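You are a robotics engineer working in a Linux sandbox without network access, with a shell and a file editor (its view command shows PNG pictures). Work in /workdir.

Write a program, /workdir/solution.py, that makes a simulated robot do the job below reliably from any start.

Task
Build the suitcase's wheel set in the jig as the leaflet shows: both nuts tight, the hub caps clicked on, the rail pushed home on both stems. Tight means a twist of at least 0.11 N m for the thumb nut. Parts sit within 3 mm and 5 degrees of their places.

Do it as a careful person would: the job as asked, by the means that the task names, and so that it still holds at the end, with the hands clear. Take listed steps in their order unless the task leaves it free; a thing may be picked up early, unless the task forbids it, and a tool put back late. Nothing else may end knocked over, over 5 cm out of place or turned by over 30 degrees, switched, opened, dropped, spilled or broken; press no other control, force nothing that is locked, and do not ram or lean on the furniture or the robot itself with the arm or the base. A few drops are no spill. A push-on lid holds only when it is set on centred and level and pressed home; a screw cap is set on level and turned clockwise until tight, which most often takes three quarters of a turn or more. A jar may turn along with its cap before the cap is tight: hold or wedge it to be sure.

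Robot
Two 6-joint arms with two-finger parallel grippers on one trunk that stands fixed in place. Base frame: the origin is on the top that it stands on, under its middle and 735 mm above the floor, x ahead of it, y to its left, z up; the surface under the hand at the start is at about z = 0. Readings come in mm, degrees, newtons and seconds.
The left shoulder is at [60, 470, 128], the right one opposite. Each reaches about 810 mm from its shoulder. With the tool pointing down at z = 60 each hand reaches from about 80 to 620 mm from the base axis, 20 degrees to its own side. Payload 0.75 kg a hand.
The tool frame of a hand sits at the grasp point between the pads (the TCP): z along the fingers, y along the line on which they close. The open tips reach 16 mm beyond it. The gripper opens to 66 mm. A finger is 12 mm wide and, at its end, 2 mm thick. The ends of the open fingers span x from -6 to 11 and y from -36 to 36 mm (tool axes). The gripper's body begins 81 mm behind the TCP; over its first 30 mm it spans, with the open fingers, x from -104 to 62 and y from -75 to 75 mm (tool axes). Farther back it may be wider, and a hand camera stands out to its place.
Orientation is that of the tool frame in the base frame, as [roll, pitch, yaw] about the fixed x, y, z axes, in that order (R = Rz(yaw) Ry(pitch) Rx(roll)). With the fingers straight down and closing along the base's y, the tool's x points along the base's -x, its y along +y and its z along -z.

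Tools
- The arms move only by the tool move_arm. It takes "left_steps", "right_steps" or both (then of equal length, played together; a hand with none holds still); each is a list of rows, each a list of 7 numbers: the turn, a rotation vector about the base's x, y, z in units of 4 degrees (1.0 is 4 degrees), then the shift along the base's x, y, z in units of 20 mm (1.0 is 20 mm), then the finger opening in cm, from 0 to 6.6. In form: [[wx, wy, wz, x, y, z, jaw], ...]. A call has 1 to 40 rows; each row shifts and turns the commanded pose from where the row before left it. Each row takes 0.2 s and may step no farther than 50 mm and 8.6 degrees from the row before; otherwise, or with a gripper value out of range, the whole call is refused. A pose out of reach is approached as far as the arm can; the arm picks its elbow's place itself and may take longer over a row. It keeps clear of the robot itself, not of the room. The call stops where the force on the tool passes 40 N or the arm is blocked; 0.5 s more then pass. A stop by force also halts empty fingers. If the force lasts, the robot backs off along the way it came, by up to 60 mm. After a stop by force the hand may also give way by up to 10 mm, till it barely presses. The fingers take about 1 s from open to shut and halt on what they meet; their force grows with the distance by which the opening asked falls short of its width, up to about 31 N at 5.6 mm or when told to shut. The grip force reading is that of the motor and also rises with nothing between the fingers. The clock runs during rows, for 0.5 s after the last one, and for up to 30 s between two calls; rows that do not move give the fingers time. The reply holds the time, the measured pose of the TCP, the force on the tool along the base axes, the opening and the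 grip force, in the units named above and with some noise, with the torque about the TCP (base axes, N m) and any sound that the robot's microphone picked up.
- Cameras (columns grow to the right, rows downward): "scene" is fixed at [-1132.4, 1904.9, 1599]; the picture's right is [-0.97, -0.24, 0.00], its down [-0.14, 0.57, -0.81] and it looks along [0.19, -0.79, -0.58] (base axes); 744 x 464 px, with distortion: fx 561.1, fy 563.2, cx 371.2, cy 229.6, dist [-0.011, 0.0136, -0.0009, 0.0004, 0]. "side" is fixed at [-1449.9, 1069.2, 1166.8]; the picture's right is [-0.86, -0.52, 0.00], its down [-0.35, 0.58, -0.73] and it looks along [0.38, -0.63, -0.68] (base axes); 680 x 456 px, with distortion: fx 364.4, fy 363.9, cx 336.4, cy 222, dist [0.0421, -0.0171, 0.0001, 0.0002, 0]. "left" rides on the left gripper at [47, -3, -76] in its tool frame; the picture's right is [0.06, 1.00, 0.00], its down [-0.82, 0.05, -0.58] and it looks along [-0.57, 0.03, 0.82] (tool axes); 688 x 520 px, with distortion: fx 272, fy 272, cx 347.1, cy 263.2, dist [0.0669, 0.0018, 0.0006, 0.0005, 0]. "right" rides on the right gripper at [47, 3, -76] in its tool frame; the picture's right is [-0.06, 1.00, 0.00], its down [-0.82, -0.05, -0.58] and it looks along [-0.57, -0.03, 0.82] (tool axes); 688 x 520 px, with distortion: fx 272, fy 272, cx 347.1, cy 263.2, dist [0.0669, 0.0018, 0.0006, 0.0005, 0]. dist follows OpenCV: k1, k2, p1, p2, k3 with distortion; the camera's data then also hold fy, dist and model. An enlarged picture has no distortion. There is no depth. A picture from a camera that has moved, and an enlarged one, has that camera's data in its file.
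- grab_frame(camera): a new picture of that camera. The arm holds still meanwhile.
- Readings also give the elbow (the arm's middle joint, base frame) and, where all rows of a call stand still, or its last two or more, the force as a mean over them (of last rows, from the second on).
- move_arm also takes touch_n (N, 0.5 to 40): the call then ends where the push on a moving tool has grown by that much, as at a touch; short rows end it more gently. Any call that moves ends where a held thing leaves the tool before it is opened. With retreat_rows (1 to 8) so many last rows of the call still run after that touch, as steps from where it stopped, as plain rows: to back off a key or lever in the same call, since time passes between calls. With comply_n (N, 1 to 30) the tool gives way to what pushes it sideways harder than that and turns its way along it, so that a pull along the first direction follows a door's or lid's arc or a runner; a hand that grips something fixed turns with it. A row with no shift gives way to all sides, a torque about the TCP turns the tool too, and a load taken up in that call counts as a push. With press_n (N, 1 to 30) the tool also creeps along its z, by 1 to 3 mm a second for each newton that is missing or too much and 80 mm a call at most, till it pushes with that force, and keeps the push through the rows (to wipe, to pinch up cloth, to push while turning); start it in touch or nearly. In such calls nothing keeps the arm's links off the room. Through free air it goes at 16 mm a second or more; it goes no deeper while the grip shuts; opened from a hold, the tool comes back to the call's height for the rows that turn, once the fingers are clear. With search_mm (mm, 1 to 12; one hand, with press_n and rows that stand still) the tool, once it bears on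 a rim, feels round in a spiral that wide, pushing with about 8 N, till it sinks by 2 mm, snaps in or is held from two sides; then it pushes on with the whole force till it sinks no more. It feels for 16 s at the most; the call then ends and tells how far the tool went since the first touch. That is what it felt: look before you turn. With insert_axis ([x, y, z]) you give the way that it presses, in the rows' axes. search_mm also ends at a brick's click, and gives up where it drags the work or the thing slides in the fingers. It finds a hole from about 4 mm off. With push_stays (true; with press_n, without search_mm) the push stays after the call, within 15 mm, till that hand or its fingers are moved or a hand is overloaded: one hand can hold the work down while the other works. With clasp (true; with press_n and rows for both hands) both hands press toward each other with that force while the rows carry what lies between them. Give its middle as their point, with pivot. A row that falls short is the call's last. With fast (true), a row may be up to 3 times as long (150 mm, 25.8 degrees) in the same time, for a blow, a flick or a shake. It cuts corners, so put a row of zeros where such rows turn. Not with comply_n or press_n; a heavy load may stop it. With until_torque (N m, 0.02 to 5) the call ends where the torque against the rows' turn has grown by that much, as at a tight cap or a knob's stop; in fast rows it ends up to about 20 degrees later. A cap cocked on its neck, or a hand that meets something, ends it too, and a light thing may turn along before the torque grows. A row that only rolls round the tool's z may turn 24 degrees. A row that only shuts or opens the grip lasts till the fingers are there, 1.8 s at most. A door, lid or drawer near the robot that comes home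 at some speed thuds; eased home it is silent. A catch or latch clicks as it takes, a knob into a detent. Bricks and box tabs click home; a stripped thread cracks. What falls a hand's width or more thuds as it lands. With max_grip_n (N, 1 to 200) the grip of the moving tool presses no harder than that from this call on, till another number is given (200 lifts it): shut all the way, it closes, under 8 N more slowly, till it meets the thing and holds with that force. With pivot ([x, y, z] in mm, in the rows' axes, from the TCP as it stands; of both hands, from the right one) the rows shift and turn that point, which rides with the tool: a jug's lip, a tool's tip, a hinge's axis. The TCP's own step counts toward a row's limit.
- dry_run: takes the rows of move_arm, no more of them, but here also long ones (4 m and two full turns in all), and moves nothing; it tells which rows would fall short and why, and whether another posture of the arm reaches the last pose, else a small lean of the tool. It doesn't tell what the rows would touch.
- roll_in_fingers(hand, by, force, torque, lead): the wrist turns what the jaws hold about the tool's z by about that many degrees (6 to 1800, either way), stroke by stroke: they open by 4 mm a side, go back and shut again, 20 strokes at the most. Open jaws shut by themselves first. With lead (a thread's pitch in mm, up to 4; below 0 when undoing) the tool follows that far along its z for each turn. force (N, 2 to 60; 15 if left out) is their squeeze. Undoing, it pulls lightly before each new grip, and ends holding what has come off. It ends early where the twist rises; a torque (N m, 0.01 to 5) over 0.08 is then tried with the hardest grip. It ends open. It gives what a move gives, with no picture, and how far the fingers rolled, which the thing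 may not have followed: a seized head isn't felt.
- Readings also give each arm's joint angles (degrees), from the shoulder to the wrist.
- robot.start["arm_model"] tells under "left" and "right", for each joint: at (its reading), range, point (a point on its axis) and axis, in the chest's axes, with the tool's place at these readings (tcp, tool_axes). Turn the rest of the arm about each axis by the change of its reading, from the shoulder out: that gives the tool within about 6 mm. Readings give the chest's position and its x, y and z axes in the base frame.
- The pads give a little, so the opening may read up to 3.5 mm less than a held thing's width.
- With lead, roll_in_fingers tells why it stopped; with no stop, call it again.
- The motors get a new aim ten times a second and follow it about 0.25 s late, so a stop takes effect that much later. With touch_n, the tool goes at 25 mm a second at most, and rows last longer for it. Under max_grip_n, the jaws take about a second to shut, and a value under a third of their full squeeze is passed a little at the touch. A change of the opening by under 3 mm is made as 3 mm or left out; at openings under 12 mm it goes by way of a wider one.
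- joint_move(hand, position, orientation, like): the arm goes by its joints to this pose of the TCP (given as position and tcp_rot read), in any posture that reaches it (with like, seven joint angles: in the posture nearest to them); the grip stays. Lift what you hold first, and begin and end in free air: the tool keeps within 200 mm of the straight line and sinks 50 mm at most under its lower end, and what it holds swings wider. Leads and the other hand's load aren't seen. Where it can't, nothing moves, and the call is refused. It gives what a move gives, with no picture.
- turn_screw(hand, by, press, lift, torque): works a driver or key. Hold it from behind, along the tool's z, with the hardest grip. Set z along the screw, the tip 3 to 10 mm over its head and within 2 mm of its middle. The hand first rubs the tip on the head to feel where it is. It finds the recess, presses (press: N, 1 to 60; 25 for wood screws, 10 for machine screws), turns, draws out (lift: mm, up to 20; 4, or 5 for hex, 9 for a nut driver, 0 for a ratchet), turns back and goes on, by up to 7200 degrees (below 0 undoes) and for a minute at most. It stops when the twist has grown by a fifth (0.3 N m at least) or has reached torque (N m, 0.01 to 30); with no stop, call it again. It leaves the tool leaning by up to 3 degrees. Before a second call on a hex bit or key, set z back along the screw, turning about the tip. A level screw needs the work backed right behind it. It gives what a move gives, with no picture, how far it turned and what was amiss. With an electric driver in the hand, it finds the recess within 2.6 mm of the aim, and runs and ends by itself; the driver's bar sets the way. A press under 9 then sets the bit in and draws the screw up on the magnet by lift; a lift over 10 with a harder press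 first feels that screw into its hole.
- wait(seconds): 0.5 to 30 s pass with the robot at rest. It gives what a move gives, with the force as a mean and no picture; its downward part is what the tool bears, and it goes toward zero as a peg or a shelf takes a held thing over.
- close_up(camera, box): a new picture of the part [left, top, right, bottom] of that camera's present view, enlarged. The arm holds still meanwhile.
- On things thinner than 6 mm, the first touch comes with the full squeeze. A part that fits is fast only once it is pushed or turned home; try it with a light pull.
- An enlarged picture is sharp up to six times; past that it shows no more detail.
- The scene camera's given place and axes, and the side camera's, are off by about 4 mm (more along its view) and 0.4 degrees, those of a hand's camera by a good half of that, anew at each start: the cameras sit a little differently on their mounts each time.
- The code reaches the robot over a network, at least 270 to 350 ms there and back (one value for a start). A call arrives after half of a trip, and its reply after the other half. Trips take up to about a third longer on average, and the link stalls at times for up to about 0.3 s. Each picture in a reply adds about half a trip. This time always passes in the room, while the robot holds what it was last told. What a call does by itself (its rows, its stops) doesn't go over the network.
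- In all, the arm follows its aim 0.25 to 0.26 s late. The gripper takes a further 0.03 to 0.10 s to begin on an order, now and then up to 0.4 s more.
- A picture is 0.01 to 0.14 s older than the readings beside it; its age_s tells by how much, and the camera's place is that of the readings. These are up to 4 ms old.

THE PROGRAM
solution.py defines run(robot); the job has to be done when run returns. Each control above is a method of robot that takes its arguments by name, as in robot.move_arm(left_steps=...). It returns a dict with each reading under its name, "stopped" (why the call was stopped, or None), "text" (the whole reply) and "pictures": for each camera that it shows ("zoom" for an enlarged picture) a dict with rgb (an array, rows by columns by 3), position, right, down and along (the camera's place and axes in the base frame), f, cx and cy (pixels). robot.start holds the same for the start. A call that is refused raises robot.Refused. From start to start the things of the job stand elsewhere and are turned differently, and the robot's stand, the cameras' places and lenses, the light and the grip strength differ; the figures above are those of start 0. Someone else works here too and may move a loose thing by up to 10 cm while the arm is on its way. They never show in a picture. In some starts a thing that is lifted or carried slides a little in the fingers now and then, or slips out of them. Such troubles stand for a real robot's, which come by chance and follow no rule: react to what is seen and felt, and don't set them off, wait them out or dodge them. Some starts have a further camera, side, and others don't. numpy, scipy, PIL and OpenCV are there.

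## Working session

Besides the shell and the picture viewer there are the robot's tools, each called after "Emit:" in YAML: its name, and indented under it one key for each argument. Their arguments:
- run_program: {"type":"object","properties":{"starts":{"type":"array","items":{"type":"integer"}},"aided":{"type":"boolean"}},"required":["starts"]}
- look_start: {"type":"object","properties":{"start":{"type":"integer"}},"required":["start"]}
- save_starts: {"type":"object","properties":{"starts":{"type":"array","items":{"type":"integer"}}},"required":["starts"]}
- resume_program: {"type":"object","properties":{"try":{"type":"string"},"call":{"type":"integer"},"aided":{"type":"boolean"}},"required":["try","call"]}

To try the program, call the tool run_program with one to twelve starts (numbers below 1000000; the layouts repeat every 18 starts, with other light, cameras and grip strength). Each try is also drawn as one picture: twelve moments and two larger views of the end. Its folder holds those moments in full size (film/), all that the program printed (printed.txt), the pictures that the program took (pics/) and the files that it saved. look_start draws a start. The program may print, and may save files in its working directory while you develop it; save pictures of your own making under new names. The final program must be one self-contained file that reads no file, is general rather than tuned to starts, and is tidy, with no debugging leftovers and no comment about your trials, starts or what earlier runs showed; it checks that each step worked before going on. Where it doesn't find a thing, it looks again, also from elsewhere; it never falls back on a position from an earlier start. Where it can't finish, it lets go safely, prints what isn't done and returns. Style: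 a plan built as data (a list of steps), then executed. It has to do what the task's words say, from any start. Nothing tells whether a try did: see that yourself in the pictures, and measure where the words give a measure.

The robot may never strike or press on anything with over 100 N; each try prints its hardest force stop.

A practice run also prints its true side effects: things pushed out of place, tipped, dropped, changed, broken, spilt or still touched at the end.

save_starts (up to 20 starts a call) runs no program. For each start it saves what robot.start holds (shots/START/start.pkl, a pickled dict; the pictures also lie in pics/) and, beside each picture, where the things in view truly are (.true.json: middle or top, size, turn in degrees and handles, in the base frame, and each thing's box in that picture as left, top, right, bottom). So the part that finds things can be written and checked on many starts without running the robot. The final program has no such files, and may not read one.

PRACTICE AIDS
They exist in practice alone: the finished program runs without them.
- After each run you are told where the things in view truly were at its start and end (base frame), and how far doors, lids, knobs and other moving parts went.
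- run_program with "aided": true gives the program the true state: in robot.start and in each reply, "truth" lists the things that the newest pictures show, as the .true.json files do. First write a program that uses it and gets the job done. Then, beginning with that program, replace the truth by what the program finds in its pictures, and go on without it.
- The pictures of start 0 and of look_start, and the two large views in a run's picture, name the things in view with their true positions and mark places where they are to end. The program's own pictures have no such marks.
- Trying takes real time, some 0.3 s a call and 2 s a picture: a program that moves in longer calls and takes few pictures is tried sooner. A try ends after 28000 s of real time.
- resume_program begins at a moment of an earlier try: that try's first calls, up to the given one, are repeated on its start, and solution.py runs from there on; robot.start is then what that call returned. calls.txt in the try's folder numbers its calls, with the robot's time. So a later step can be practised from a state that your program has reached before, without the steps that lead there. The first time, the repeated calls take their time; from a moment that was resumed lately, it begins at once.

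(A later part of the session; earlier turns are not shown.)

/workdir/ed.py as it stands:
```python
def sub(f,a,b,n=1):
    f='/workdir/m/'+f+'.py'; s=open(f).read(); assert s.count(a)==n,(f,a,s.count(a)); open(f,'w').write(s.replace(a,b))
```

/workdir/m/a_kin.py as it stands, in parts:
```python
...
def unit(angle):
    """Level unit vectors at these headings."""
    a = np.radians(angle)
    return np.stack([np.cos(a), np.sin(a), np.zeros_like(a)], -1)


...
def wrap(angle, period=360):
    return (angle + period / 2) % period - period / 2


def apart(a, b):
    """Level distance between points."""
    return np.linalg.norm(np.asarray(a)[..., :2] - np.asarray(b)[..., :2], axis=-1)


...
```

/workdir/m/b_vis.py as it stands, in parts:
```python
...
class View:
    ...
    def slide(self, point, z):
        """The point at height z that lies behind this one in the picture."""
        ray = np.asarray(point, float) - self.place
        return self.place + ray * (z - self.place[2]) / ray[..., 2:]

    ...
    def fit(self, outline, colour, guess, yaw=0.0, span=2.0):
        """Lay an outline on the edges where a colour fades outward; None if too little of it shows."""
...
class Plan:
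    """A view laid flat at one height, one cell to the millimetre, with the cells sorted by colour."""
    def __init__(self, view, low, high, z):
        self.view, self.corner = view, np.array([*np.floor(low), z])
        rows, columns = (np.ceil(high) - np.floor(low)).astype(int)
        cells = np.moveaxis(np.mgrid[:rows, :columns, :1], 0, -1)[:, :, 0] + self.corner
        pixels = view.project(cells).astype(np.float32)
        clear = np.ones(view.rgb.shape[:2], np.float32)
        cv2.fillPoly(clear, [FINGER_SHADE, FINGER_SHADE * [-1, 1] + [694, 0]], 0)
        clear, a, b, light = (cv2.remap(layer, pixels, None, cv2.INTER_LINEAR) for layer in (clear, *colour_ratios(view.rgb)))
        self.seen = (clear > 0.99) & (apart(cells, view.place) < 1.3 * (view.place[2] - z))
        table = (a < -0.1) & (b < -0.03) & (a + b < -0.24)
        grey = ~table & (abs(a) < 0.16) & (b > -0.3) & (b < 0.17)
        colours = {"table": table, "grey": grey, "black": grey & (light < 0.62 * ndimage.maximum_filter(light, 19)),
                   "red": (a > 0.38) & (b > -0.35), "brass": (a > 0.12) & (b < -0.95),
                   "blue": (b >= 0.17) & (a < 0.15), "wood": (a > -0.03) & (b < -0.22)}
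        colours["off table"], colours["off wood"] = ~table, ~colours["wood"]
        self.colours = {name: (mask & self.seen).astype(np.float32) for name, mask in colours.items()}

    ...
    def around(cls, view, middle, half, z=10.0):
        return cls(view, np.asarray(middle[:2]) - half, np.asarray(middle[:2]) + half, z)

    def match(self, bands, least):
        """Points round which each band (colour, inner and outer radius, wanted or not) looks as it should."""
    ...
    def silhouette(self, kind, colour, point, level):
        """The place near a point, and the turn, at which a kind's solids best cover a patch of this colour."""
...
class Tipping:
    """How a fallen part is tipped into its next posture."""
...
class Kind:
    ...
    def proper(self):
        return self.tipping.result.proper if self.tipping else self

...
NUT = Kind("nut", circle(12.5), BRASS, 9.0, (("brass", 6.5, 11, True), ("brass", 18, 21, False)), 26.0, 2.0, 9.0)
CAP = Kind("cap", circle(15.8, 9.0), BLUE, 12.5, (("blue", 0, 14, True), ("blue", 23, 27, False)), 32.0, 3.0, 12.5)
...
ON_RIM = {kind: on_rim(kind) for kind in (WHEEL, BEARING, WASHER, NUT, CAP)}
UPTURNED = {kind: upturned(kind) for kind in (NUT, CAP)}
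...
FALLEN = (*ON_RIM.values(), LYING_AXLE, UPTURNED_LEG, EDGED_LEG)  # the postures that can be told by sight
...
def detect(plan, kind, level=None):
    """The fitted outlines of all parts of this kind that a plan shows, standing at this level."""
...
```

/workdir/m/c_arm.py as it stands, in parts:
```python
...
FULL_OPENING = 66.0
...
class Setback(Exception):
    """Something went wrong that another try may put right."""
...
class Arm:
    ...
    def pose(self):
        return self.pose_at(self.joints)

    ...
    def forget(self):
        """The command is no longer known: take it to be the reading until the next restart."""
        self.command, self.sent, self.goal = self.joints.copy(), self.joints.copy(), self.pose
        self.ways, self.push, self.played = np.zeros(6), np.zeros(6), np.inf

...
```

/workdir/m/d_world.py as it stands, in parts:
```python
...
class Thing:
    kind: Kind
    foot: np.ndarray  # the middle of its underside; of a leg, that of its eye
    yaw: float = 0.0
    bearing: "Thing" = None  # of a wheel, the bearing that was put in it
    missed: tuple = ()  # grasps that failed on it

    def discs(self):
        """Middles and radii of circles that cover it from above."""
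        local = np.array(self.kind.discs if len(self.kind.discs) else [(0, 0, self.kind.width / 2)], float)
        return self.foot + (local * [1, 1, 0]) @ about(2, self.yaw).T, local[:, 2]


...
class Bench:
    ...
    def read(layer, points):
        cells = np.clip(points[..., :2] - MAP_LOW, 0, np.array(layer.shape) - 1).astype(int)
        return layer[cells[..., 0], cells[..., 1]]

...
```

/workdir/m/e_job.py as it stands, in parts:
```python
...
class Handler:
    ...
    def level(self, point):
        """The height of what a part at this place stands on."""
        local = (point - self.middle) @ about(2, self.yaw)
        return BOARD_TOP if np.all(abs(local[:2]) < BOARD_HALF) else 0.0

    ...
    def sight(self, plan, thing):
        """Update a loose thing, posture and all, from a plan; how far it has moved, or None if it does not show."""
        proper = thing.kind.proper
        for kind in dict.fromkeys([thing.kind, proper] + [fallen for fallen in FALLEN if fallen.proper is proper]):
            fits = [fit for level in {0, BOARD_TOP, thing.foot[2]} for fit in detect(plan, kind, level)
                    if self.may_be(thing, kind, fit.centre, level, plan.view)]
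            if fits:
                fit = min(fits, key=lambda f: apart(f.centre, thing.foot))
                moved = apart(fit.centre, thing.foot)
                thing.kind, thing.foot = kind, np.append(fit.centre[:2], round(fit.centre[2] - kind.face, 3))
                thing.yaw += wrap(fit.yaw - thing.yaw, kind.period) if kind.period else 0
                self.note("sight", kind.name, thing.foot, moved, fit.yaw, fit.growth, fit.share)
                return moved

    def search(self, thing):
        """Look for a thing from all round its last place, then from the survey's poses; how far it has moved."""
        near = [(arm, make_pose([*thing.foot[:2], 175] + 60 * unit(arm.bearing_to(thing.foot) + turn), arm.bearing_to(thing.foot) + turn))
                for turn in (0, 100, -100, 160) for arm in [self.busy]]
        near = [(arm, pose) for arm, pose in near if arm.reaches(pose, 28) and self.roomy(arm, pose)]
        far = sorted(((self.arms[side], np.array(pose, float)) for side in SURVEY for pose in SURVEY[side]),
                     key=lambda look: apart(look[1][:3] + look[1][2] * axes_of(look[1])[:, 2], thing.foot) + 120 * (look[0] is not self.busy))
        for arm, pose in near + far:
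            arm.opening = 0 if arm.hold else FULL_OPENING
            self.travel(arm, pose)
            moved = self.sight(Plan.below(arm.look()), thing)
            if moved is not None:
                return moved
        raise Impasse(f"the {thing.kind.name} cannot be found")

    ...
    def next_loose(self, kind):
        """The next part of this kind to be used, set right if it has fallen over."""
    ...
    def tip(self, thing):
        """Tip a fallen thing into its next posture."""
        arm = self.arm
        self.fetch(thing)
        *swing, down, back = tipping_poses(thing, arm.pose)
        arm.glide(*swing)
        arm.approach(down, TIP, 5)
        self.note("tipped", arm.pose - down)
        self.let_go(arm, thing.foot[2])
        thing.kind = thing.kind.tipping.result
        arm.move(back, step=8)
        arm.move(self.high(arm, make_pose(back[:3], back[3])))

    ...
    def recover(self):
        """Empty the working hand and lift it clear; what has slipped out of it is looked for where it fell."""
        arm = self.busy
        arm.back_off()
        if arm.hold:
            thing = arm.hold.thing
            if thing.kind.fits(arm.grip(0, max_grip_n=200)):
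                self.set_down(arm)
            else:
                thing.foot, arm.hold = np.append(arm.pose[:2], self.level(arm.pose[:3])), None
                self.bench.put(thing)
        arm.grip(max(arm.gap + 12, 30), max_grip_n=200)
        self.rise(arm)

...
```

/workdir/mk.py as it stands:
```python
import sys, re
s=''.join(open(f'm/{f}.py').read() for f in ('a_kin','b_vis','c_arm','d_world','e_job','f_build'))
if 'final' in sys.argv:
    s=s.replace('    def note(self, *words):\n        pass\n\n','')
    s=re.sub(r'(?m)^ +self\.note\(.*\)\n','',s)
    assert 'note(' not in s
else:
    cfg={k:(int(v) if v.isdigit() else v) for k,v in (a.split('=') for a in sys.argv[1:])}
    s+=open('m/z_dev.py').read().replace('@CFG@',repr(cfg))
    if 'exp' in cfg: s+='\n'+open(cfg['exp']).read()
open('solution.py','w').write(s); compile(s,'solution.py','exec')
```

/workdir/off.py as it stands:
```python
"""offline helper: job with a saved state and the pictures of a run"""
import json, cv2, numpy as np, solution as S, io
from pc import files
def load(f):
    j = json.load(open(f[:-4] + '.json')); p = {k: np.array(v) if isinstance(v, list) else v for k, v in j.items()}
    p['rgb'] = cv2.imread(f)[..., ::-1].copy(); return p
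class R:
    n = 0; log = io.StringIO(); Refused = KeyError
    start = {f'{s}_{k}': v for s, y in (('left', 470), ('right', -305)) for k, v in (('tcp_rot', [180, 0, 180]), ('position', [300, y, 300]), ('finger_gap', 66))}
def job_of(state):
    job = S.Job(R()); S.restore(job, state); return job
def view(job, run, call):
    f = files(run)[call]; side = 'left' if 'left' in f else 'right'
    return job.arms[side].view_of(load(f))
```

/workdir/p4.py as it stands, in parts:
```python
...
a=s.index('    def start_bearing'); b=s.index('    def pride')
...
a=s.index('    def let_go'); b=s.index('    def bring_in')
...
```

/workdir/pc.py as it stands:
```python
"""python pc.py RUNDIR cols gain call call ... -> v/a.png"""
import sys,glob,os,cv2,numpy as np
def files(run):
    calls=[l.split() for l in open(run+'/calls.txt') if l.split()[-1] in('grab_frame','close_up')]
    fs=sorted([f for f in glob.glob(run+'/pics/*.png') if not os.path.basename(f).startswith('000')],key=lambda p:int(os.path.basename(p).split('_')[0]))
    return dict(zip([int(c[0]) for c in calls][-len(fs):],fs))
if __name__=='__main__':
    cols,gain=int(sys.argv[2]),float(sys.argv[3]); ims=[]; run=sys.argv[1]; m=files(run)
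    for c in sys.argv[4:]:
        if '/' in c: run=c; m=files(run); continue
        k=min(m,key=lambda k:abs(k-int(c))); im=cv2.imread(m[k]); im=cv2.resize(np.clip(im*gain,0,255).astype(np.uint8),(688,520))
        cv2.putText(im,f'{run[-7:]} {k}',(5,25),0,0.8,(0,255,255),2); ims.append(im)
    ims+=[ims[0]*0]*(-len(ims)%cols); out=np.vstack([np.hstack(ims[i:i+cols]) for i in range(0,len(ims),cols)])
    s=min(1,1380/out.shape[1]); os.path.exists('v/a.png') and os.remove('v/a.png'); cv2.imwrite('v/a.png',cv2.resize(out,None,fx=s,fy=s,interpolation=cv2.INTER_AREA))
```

```bash
cd /workdir && cat runs/059_start201/log.txt | grep -v dry_run | cut -c1-150 | sed -n '51,95p'
```

```text
172 set down [ 455.72 -451.69 19.58 -47.4 -0.03 -0.03] -1.27 42
181 grasp bearing on its rim right 1.35 [132.2 -40. 132.2]
185 sight bearing on its rim [ 455.63 -453.74 0. ] 0.69 120.00 0.00 0.74
189 at grasp [ 0.4 0.31 -0.42 -0.14 0.31 -0.39]
190 gap 20.70 [-0.21 0.63 -0.92 -0.05 0.3 -0.17]
200 tipped [ 1.34 0.45 3.1 -0.05 0.27 -0.84]
206 grasp bearing right 0.00 [3.86 0. 0. ]
  TILTED 209 bearing[482,-434,11]z[-3.0,25.0]t90
209 sight bearing on its rim [ 474.86 -439.12 0. ] 23.43 120.00 0.00 0.78
209 SETBACK found the bearing on its rim instead
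211 grasp wheel right 0.00 [70.14 0. 0. ]
211 grasp bearing on its rim right 0.15 [120. -40. 120.]
213 sight bearing on its rim [ 472.9 -439.81 0. ] 2.08 10.00 0.00 0.79
213 grasp bearing on its rim right 5.16 [100. -40. 100.]
217 sight bearing on its rim [ 473.4 -440.52 0. ] 0.87 35.00 0.00 0.79
217 grasp bearing on its rim right 2.40 [125. -40. 125.]
220 sight bearing on its rim [ 472.69 -440.52 0. ] 0.71 20.00 0.00 0.78
227 at grasp [-0.06 -0.33 -0.76 -0.09 0.19 0.1 ]
228 gap 20.40 [ 0.35 -0.64 -0.84 -0.16 0.01 -0.02]
233 tipped [ 1.28 -0.87 4.05 -0.54 0.84 -1.07]
239 grasp bearing right 0.15 [55.45 0. 0. ]
  TILTED 242 bearing[483,-434,7]z[0.0,13.0]t180
242 sight bearing [ 474.64 -440.23 0. ] 10.19 0.00 -0.01 1.00
242 grasp bearing right 0.15 [54.11 0. 0. ]
244 sight bearing [ 474.45 -440.43 0. ] 0.28 0.00 -0.00 1.00
247 at grasp [-0.36 -0.63 0.59 -0. 0.1 -0.28]
248 gap 20.40 [-1.06 -0.65 -1.46 -0.1 -0.05 0.05]
    truth bearing[482,-434,7]z[0.0,13.0]t180
  TILTED 249 bearing[482,-434,7]z[0.0,13.0]t180
249 measure bearing z 0.00 ([0.29 0.42 0. ] 0.00 -0.03 1.00 17.06)
249 grasp wheel right 0.00 [70.14 0. 0. ]
  TILTED 252 bearing[255,66,70]z[64.0,77.0]t180
252 sight wheel [241.83 31.66 0. ] 1.23 -0.00 0.10 1.00
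    truth bearing[243,32,38]z[32.0,45.0]t180 wheel[243,35,6]z[0.0,12.0]t0
  TILTED 256 bearing[243,32,38]z[32.0,45.0]t180
256 measure bearing z 30.71 ([-0.03 -0.37 0. ] 0.00 -0.05 1.00 20.03)
259 engaged [-0.14 1.25 -1.67]
260 dipped [-0.06 1.21 -2.26]
262 sunk 7.00 excess -0.29 off [-0.16 2.11 -0.09 0.49 0.04] [-0. -1. 16.]
    truth bearing[244,37,14]z[8.0,21.0]t179 wheel[244,37,6]z[0.0,12.0]t0
  TILTED 269 bearing[244,37,14]z[8.0,21.0]t179
269 measure wheel z 0.00 ([-0.03 2.35 0. ] -0.00 0.08 1.00 41.97)
269 pride [-0.08 0.03 8.44] -0.11 1.00 29.96
277 pressed 22 [-0.19 -0.25 -9.23 0.2 -0.83 0.18] [ -4. -13. 25.]
    truth bearing[244,38,7]z[0.0,13.0]t180 wheel[244,38,6]z[0.0,12.0]t0
```

```bash
cd /workdir && python pc.py runs/059_start201 3 1.3 707 725 729 745 767 778
```

```text
(no output)
```

View /workdir/v/a.png

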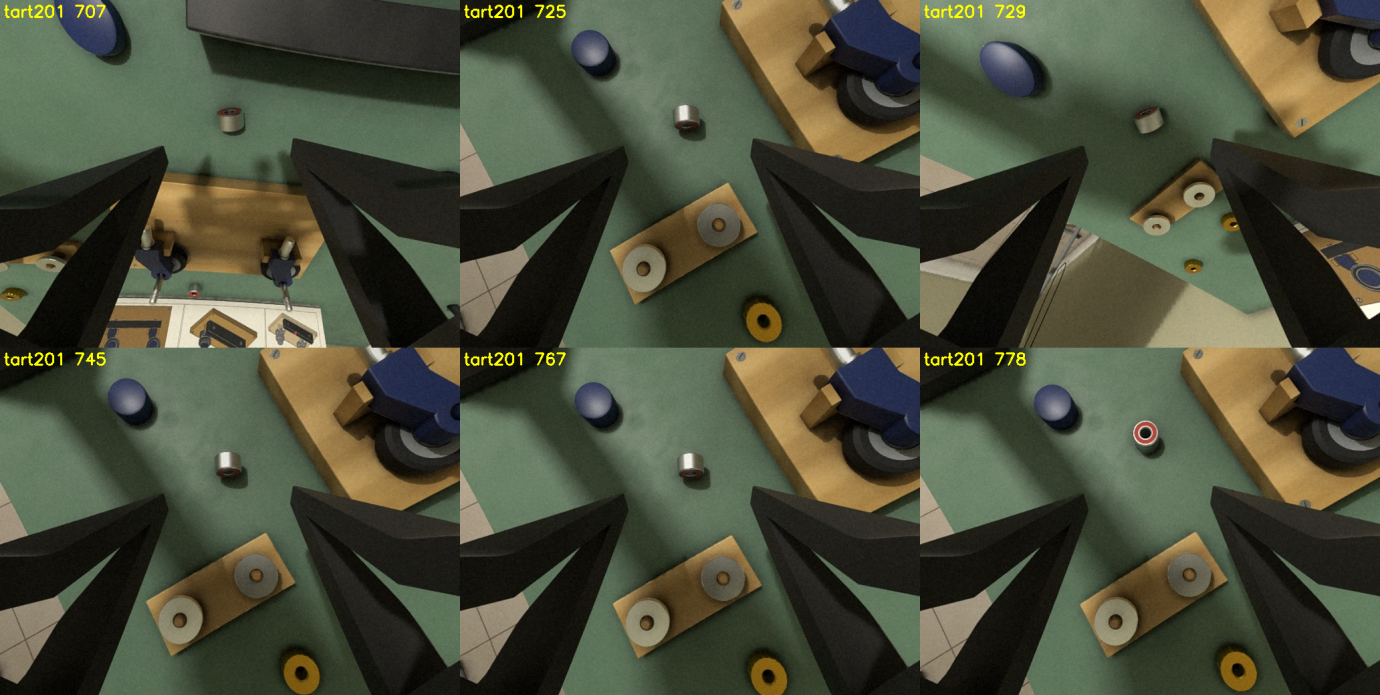

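```bash
cd /workdir && cat > /tmp/p1.py <<'EOF'
from ed import sub
sub('e_job', '''        proper = thing.kind.proper
        for kind in dict.fromkeys([thing.kind, proper] + [fallen for fallen in FALLEN if fallen.proper is proper]):
''', '''        proper = thing.kind.proper
        postures = dict.fromkeys([thing.kind, proper] + [fallen for fallen in FALLEN if fallen.proper is proper])
        for kind in sorted(postures, key=lambda kind: bool(kind.solids)):  # an outline tells more than a silhouette
''')
sub('e_job', '''                thing.kind, thing.foot = kind, np.append(fit.centre[:2], round(fit.centre[2] - kind.face, 3))
                thing.yaw += wrap(fit.yaw - thing.yaw, kind.period) if kind.period else 0
''', '''                if kind.period > 90 or kind.period and (kind is not thing.kind or moved > 10):
                    thing.yaw += wrap(fit.yaw - thing.yaw, kind.period)
                thing.kind, thing.foot = kind, np.append(fit.centre[:2], round(fit.centre[2] - kind.face, 3))
''')
sub('b_vis', '''kind.width, radius - 6.5, kind.width, period=period,''', '''kind.width, radius - 8, kind.width, period=period,''')
sub('b_vis', '''tipping=Tipping(kind, (radius, 7.5)))''', '''tipping=Tipping(kind, (radius, 10.0)))''')
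sub('f_build', '''        raise Setback(f"the {kind.name} does not go in")
''', '''        if kind is CAP:  # its dome must be underneath
            hold.thing.kind = UPTURNED[CAP]
        raise Setback(f"the {kind.name} does not go in")
''')
EOF
python /tmp/p1.py; ls runs/060_start58/*.gz; tail -3 runs/060_start58/calls.txt; cat > x/e_cap.py <<'EOF'
_restore = restore
def restore(job, f):
    r = _restore(job, f); job.arm.read(job.robot._r.wait(seconds=0.5)); job.arm.forget()
    job.bench.things = [t for t in job.bench.things if t.kind is not NUT]
    job.next_loose(CAP).kind = UPTURNED[CAP]
    return 17
EOF
python mk.py resume=runs/045_start58/state16.pkl.gz exp=x/e_cap.py last=18
```

```text
runs/060_start58/state16.pkl.gz
993 1885.7 s move_arm
994 1886.8 s joint_move
995 1892.2 s move_arm
```

Emit:
resume_program:
  try: "060_start58"
  call: 995
  aided: true

```text
start 58: the program ran to its end; ended at 2285 s after 214 calls; force stops 0; side effects: none; picture: runs/061_start58/film.png
truly, at the start (base frame, mm): wheel axle middle [268.0, -382.0, 31.0], turned -85.0 degrees; wheel bearing middle [379.0, 113.0, 7.0], turned 12.0 degrees; suitcase wheel middle [451.0, -120.0, 6.0], turned -79.0 degrees; wheel bearing middle [514.0, 128.0, 7.0], turned 179.0 degrees; suitcase wheel middle [268.0, 152.0, 6.0], turned -154.0 degrees; castor leg middle [402.0, 12.0, 7.0], turned 40.0 degrees; wheel washer middle [370.0, -427.0, 20.0], turned -91.0 degrees; wheel axle middle [431.0, -408.0, 31.0], turned -146.0 degrees; wheel bearing middle [119.0, -163.0, 7.0], turned -85.0 degrees; suitcase wheel middle [162.0, -29.0, 6.0], turned -7.0 degrees; wheel bearing middle [457.0, -264.0, 7.0], turned -43.0 degrees; suitcase wheel middle [246.0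, -3.0, 6.0], turned -94.0 degrees; castor leg middle [400.0, 163.0, 7.0], turned 93.0 degrees; wheel washer middle [368.0, -489.0, 20.0], turned -91.0 degrees; castor rail middle [218.0, -203.0, 22.0], turned -91.0 degrees; thumb nut middle [172.0, -125.0, 5.0], turned -159.0 degrees
truly, at the end (base frame, mm): suitcase wheel middle [376.0, -244.0, 52.0], turned -101.0 degrees; suitcase wheel middle [375.0, -94.0, 52.0], turned 128.0 degrees; castor leg middle [343.0, -251.0, 40.0], turned -90.0 degrees; wheel washer middle [375.0, -94.0, 61.0], turned 40.0 degrees; suitcase wheel middle [376.0, -244.0, 26.0], turned -89.0 degrees; wheel bearing middle [375.0, -94.0, 27.0], turned -77.0 degrees; suitcase wheel middle [376.0, -94.0, 26.0], turned -166.0 degrees; castor leg middle [343.0, -101.0, 40.0], turned -89.0 degrees; wheel washer middle [375.0, -244.0, 61.0], turned 168.0 degrees; castor rail middle [218.0, -203.0, 22.0], turned -91.0 degrees; thumb nut middle [375.0, -94.0, 68.0], turned 133.0 degrees; hub cap middle [84.0, -226.0, 6.0], turned -88.0 degrees; thumb nut middle [375.0, -244.0, 68.0], turned 177.0 degrees; hub cap middle [375.0, -244.0, 71.0], turned 42.0 degrees; washer rest middle [369.0, -458.0, 13.0], turned -91.0 degrees; fan stand middle [330.0, 495.0, 91.0], turned -90.0 degrees
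Setback in 'hub cap 1': found the cap on its rim instead.
Setback in 'hub cap 1': found the cap on its rim instead.
Setback in 'hub cap 1': found the cap on its rim instead.
Setback in 'hub cap 1': found the cap on its rim instead.
DONE
```

```bash
cd /workdir && cat runs/061_start58/log.txt | grep -v -E "dry_run|  truth" | cut -c1-130 | head -90
```

```text
== 17 hub cap 1 (call 794, t 0, cpu 1)
795 grasp upturned cap right 0.00 [10.65 0. 0. ]
798 sight upturned cap [ 275. -430.38 0. ] 0.86 0.00 -0.23 0.81
803 at grasp [ 0.25 -0.29 0.5 0.34 0. -0.55]
804 gap 30.60 [ 0.15 -0.39 0.09 0.14 -0.02 -0.45]
805 measure upturned cap z 0.00 ([-0.51 0.13 0. ] 0.00 -0.06 0.38 5.61)
805 set down [ 408.46 -356.13 16.47 -6.86 -0.05 -0.44] -2.60 74
813 grasp upturned cap right 0.26 [-17.37 -40. -17.37]
817 sight cap on its rim [ 412.58 -357.57 0. ] 4.67 160.00 0.00 0.73
817 SETBACK found the cap on its rim instead
819 grasp cap on its rim right 5.06 [-20. -40. -20.]
821 sight cap on its rim [ 412.81 -357.55 0. ] 0.24 150.00 0.00 0.74
826 at grasp [ 0.51 0.6 -1.55 -0.07 0.12 -0.46]
827 gap 30.30 [ 0.41 1.1 -1.74 -0.11 0.26 -0.42]
831 tipped [ 2.48 2.38 10.21 -3.9 0.52 -0.73]
837 grasp cap right 0.00 [16.22 0. 0. ]
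  TILTED 840 cap[421,-360,16]z[-6.0,39.0]t90
840 sight cap on its rim [ 427.4 -357.16 0. ] 5.77 140.00 0.00 0.83
840 SETBACK found the cap on its rim instead
842 grasp cap on its rim right 0.19 [-40. 0. 0.]
844 sight cap on its rim [ 427.31 -357.71 0. ] 0.56 155.00 0.00 0.79
848 at grasp [-0.43 0.08 -1.9 0.42 -0.14 -0.03]
849 gap 30.90 [-1.24 -0.11 -3.24 0.33 -0.34 0.27]
849 set down [ 443.15 -391.33 20.75 -38.52 0.07 0.08] -3.37 74
858 grasp cap on its rim right 0.00 [-38.7 -40. -38.7]
  TILTED 861 cap[435,-395,16]z[-6.0,38.0]t90
861 sight cap on its rim [ 439.32 -391.57 0. ] 2.94 130.00 0.00 0.90
868 at grasp [-0.52 0.82 -0.09 0.29 -0.21 -0.27]
869 gap 31.20 [-0.72 0.93 -0.4 0.33 -0.21 -0.12]
876 tipped [-0.26 0.25 1.6 -0.4 -0.22 -0.05]
882 grasp cap right 0.00 [9.68 0. 0. ]
885 sight cap [ 439.18 -391.11 0. ] 16.10 0.00 -0.10 0.85
885 grasp cap right 0.00 [11.75 0. 0. ]
888 sight cap on its rim [ 438.51 -391.66 0. ] 0.86 0.00 0.00 0.69
888 SETBACK found the cap on its rim instead
890 grasp cap on its rim right 0.33 [-0. 8. -0.]
892 sight cap on its rim [ 434.77 -391.4 0. ] 3.74 0.00 0.00 0.81
897 at grasp [-0.6 -0.13 -0.33 -0.3 0.29 0.15]
898 gap 30.00 [-0.51 -0.41 -0.44 -0.41 0.18 0.15]
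898 set down [ 442.41 -390.73 24.24 -38.52 -4.89 -6.14] -3.46 69
907 grasp cap on its rim right 0.00 [-38.05 -40. -38.05]
910 sight cap on its rim [ 450.6 -395.62 0. ] 6.97 140.00 0.00 0.76
920 at grasp [ 1.37 0.08 -0.15 0.13 -0.39 -1.21]
921 gap 30.00 [ 1.36 -0.01 -0.46 0.11 -0.5 -1.12]
924 tipped [ 1.88 2.48 8.67 0.11 0.33 -1.38]
930 grasp cap right 0.00 [9.45 0. 0. ]
  TILTED 933 cap[453,-406,16]z[0.0,32.0]t90
933 sight cap on its rim [ 458.35 -402.38 0. ] 7.32 135.00 0.00 0.87
933 SETBACK found the cap on its rim instead
935 grasp cap on its rim right 3.23 [-45. -40. -45.]
937 sight cap on its rim [ 456.62 -401.27 0. ] 2.06 140.00 0.00 0.83
942 at grasp [-1.07 0.69 0.54 0.07 -0.02 0.01]
943 gap 30.90 [-1.28 0.69 0.13 -0.06 -0.02 0.14]
953 tipped [ 0.84 2.49 1.99 0.48 0.89 -0.68]
959 grasp cap right 0.00 [8.47 0. 0. ]
962 sight cap [ 456.47 -399.27 0. ] 16.47 0.00 -0.17 0.81
962 grasp cap right 0.00 [10.12 0. 0. ]
965 sight cap [ 456.44 -399.32 0. ] 0.06 -0.00 -0.21 0.77
970 at grasp [-0.5 0.97 -0.44 0.4 0.31 -0.48]
971 gap 30.60 [-0.61 0.69 -0.86 0.3 0.1 -0.43]
972 measure cap z 0.00 ([-0.58 0.33 0. ] -0.00 0.11 0.52 6.99)
976 measure cap z 93.07 ([-0.33 -0.05 0. ] -0.00 0.16 0.58 18.14)
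983 engaged [-1.06 0.13 -0.77]
984 dipped [-2.07 -0.53 -5.45]
986 sunk 65.00 excess 1.35 off [-0.18 0.7 0.18 0.12 -0.05] [-2. -3. 12.]
997 pressed 10 [ 0.68 0.21 -0.34 0.27 -0.11 -0.14] [-6. -4. 15.]
  #999 move_arm: heard: snap
1000 pressed 17 [ 0.38 0.31 -1.18 0.28 -0.33 0.15] [-2. -1. 28.]
DONE
```

```bash
cd /workdir && python - <<'EOF'
from pc import files
import cv2, numpy as np
m = files('runs/061_start58'); ks = [k for k in m if k > 995 and 'zoom' not in m[k]]; print(ks)
ims = []
for k in ks[:14]:
    im = cv2.imread(m[k])[60:330, 210:480]; im = np.clip(im * 1.4, 0, 255).astype(np.uint8); cv2.putText(im, str(k - 203), (5, 20), 0, 0.6, (0, 255, 255), 2); ims.append(im)
ims += [ims[0] * 0] * (-len(ims) % 5)
cv2.imwrite('v/a.png', np.vstack([np.hstack(ims[i:i + 5]) for i in range(0, len(ims), 5)]))
EOF
```

```text
[1001, 1020, 1024, 1043, 1047, 1064, 1088, 1091, 1095, 1113, 1136, 1140, 1165, 1168]
```

View /workdir/v/a.png

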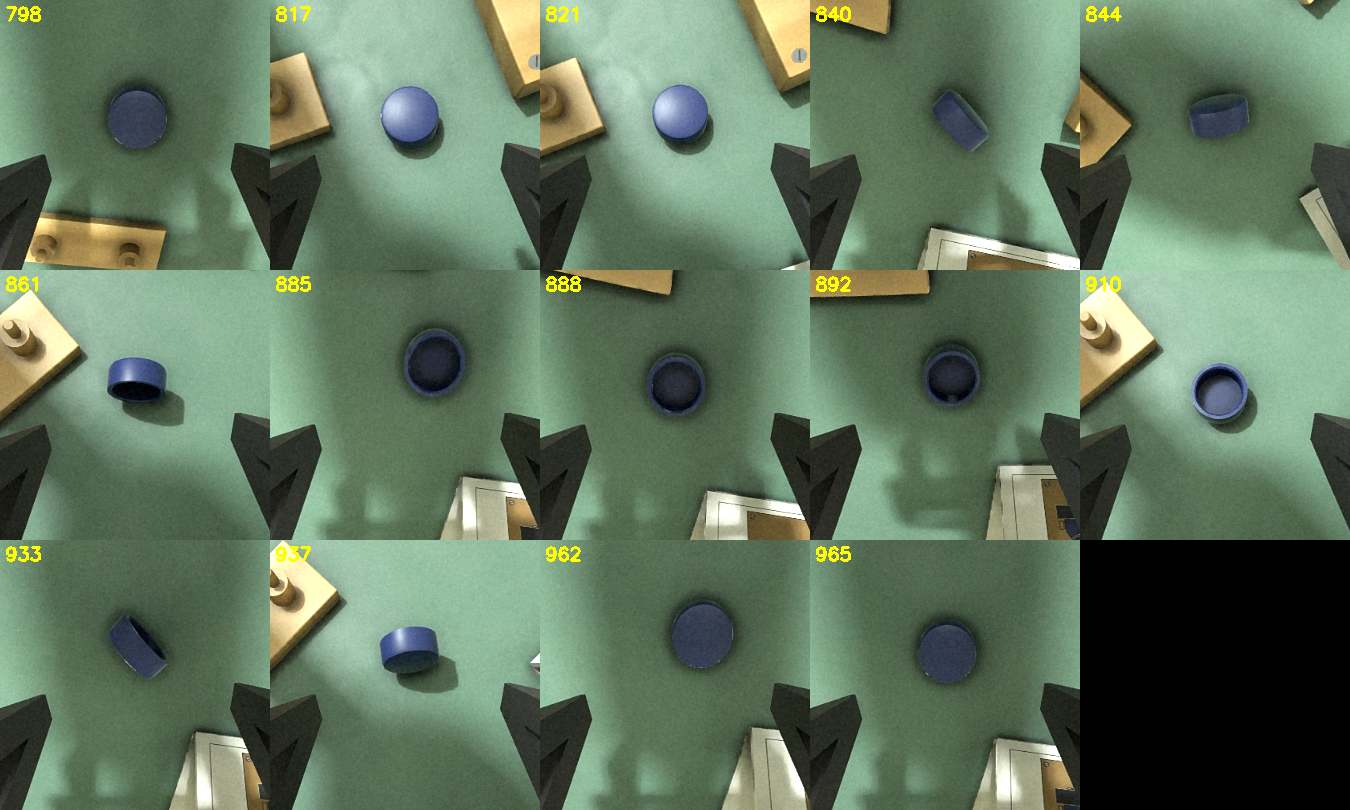

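```bash
cd /workdir && cat > t_cap.py <<'EOF'
from off import *
job = job_of('runs/045_start58/state16.pkl.gz')
flat = lambda k: S.replace(S.ON_RIM[k], solids=(np.vstack([k.width / 2 * S.unit(np.arange(0, 360, 22.5)) + [0, 0, z] for z in (0, k.height)]),), face=k.height / 2)
for run, off, kind, items in (('runs/061_start58', 203, S.CAP, ((798, 275, -430), (817, 409, -357), (821, 409, -357), (840, 427, -357), (844, 427, -357), (861, 439, -391), (885, 439, -391), (888, 439, -391), (892, 439, -391), (910, 446, -393), (933, 458, -402), (937, 458, -402), (962, 456, -399))),
                              ('runs/060_start58', 12, S.NUT, ((834, 443, -405), (838, 443, -405), (863, 454, -410), (867, 454, -410), (890, 454, -409)))):
    m = files(run)
    for c, x, y in items:
        k = min(m, key=lambda k: abs(k - c - off)); v = view(job, run, k); plan = S.Plan.around(v, (x, y), 160, kind.face)
        near = lambda ps: [p for p in ps if S.apart(p, (x, y)) < 25]
        best = max([t for t in np.arange(0.1, 1, 0.05) if near(plan.match(kind.bands, t))] + [0])
        f = v.fit(kind.outline, kind.colour, [x, y, kind.face], 0, 4.0)
        clear = 14 + kind.width / 2; spots = near(plan.match((("off table", 0, 3, True), ("off table", clear, clear + 6, False)), 0.33))
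        print(c, f'band {best:.2f} share {f.share:.2f} growth {f.growth:.2f}', len(S.detect(plan, kind, 0)), [(round(float(plan.silhouette(S.ON_RIM[kind], 'off table', s, 0).share), 2), round(float(plan.silhouette(flat(kind), 'off table', s, 0).share), 2)) for s in spots])
EOF
python t_cap.py
```

```text
Traceback (most recent call last):
  File "/workdir/t_cap.py", line 2, in <module>
    job = job_of('runs/045_start58/state16.pkl.gz')
  File "/workdir/off.py", line 11, in job_of
    job = S.Job(R()); S.restore(job, state); return job
                      ~~~~~~~~~^^^^^^^^^^^^
  File "/workdir/solution.py", line 1849, in restore
    r = _restore(job, f); job.arm.read(job.robot._r.wait(seconds=0.5)); job.arm.forget()
                                       ^^^^^^^^^^^^
AttributeError: 'R' object has no attribute '_r'
```

```bash
cd /workdir && python mk.py && python t_cap.py
```

```text
798 band 0.95 share 0.81 growth -0.23 1 [(0.67, 0.92)]
817 band 0.80 share 0.65 growth -0.40 0 [(0.73, 0.9)]
821 band 0.80 share 0.58 growth -0.95 0 [(0.74, 0.91)]
840 band 0.55 share 0.25 growth 0.69 0 [(0.83, 0.56)]
844 band 0.60 share 0.23 growth 0.67 0 [(0.79, 0.6)]
861 band 0.90 share 0.29 growth 0.50 0 [(0.92, 0.75)]
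885 band 0.85 share 0.85 growth -0.10 1 [(0.63, 0.92)]
888 band 0.50 share 0.69 growth -0.28 0 [(0.69, 0.9)]
892 band 0.65 share 0.60 growth -0.56 0 [(0.81, 0.88)]
910 band 0.85 share 0.65 growth -0.35 0 [(0.75, 0.91)]
933 band 0.65 share 0.25 growth 0.43 0 [(0.87, 0.61)]
937 band 0.70 share 0.27 growth 0.57 0 [(0.83, 0.67)]
962 band 0.95 share 0.81 growth -0.17 1 [(0.62, 0.92)]
834 band 0.15 share 1.00 growth -0.08 0 [(0.71, 0.92)]
838 band 0.15 share 1.00 growth -0.08 0 [(0.71, 0.92)]
863 band 0.45 share 0.19 growth 1.06 0 [(0.86, 0.55)]
867 band 0.45 share 0.19 growth 1.06 0 [(0.86, 0.55)]
890 band 0.95 share 1.00 growth -0.15 1 [(0.62, 0.91)]
```

```bash
cd /workdir && cat > /tmp/p1.py <<'EOF'
from ed import sub
sub('e_job', '''        postures = dict.fromkeys([thing.kind, proper] + [fallen for fallen in FALLEN if fallen.proper is proper])
''', '''        postures = dict.fromkeys([thing.kind, proper] + [fallen for fallen in FALLEN if fallen.proper is proper and thing.upset])
''')
sub('e_job', '''                moved = apart(fit.centre, thing.foot)
                if kind.period > 90''', '''                if kind is ON_RIM.get(proper):  # glare or shade can hide the colour of one that lies flat
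                    top = plan.view.slide(fit.centre, fit.centre[2] - kind.face + proper.face)
                    flat = plan.view.fit(proper.outline, proper.colour, top, 0.0, 6.0)
                    if flat and flat.share > 0.5:
                        kind, fit = proper if thing.kind.solids else thing.kind, flat
                moved = apart(fit.centre, thing.foot)
                if kind.period > 90''')
sub('e_job', '''        for arm, pose in near + far:
            arm.opening = 0 if arm.hold else FULL_OPENING
''', '''        for count, (arm, pose) in enumerate(near + far):
            thing.upset |= count > 2
            arm.opening = 0 if arm.hold else FULL_OPENING
''')
sub('e_job', '''                thing.foot, arm.hold = np.append(arm.pose[:2], self.level(arm.pose[:3])), None
''', '''                thing.foot, thing.upset, arm.hold = np.append(arm.pose[:2], self.level(arm.pose[:3])), True, None
''')
sub('e_job', '''        thing.kind = thing.kind.tipping.result
''', '''        thing.kind, thing.upset = thing.kind.tipping.result, True
''')
sub('d_world', '''    missed: tuple = ()  # grasps that failed on it
''', '''    missed: tuple = ()  # grasps that failed on it
    upset: bool = False  # whether it may have fallen over
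''')
EOF
python /tmp/p1.py; python mk.py; cat > t_cap.py <<'EOF'
from off import *
import sys
job = job_of('runs/045_start58/state16.pkl.gz'); job.robot.log = sys.stdout; job.bench.things = [t for t in job.bench.things if t.kind not in (S.CAP, S.NUT)]
for run, off, kind, items in (('runs/061_start58', 203, S.CAP, ((798, 275, -430), (817, 409, -357), (821, 409, -357), (840, 427, -357), (844, 427, -357), (861, 439, -391), (885, 439, -391), (888, 439, -391), (892, 439, -391), (910, 446, -393), (933, 458, -402), (937, 458, -402), (962, 456, -399))),
                              ('runs/060_start58', 12, S.NUT, ((834, 443, -405), (838, 443, -405), (863, 454, -410), (867, 454, -410), (890, 454, -409)))):
    m = files(run)
    for c, x, y in items:
        k = min(m, key=lambda k: abs(k - c - off)); v = view(job, run, k); plan = S.Plan.around(v, (x, y), 160, kind.face); job.robot.n = c
        t = S.Thing(S.ON_RIM[kind], np.array([x, y, 0.0]), upset=True)
        if job.sight(plan, t) is None: print(c, 'none')
EOF
python t_cap.py
```

```text
798 sight cap [ 275. -430.38 0. ] 0.38 0.00 -0.23 0.81
817 sight cap [ 409.7 -356.22 0. ] 1.05 -0.00 -0.45 0.65
821 sight cap [ 409.2 -355.95 0. ] 1.06 -0.00 -0.94 0.58
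840 sight cap on its rim [ 427.4 -357.16 0. ] 0.43 140.00 0.00 0.83
844 sight cap on its rim [ 427.32 -357.74 0. ] 0.81 145.00 0.00 0.79
861 sight cap on its rim [ 439.3 -391.65 0. ] 0.72 135.00 0.00 0.92
885 sight cap [ 439.18 -391.11 0. ] 0.21 0.00 -0.10 0.85
888 sight cap [ 439.22 -391.44 0. ] 0.49 -0.00 -0.29 0.69
892 sight cap [ 439.52 -391.51 0. ] 0.73 0.00 -0.57 0.60
910 sight cap [ 447.5 -393.26 0. ] 1.52 -0.00 -0.35 0.65
933 sight cap on its rim [ 458.35 -402.38 0. ] 0.52 135.00 0.00 0.87
937 sight cap on its rim [ 456.61 -401.27 0. ] 1.57 140.00 0.00 0.83
962 sight cap [ 456.47 -399.27 0. ] 0.54 0.00 -0.17 0.81
834 sight nut [ 443.03 -404.62 0. ] 0.38 0.00 -0.08 1.00
838 sight nut [ 443.03 -404.62 0. ] 0.38 0.00 -0.08 1.00
863 sight nut on its rim [ 454.55 -410.69 0. ] 0.88 130.00 0.00 0.86
867 sight nut on its rim [ 454.55 -410.69 0. ] 0.88 130.00 0.00 0.86
890 sight nut [ 454.22 -409.07 0. ] 0.23 0.00 -0.15 1.00
```

```bash
cd /workdir && rm -rf m_bak5 && cp -r m m_bak5 && python mk.py final && python -m pyflakes solution.py 2>&1 | head; wc solution.py; grep -n -E "open\(|pickle|truth|note" solution.py | head; cp solution.py final_v2.py
```

```text
python3.13: No module named pyflakes
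 1733 10891 89135 solution.py
```

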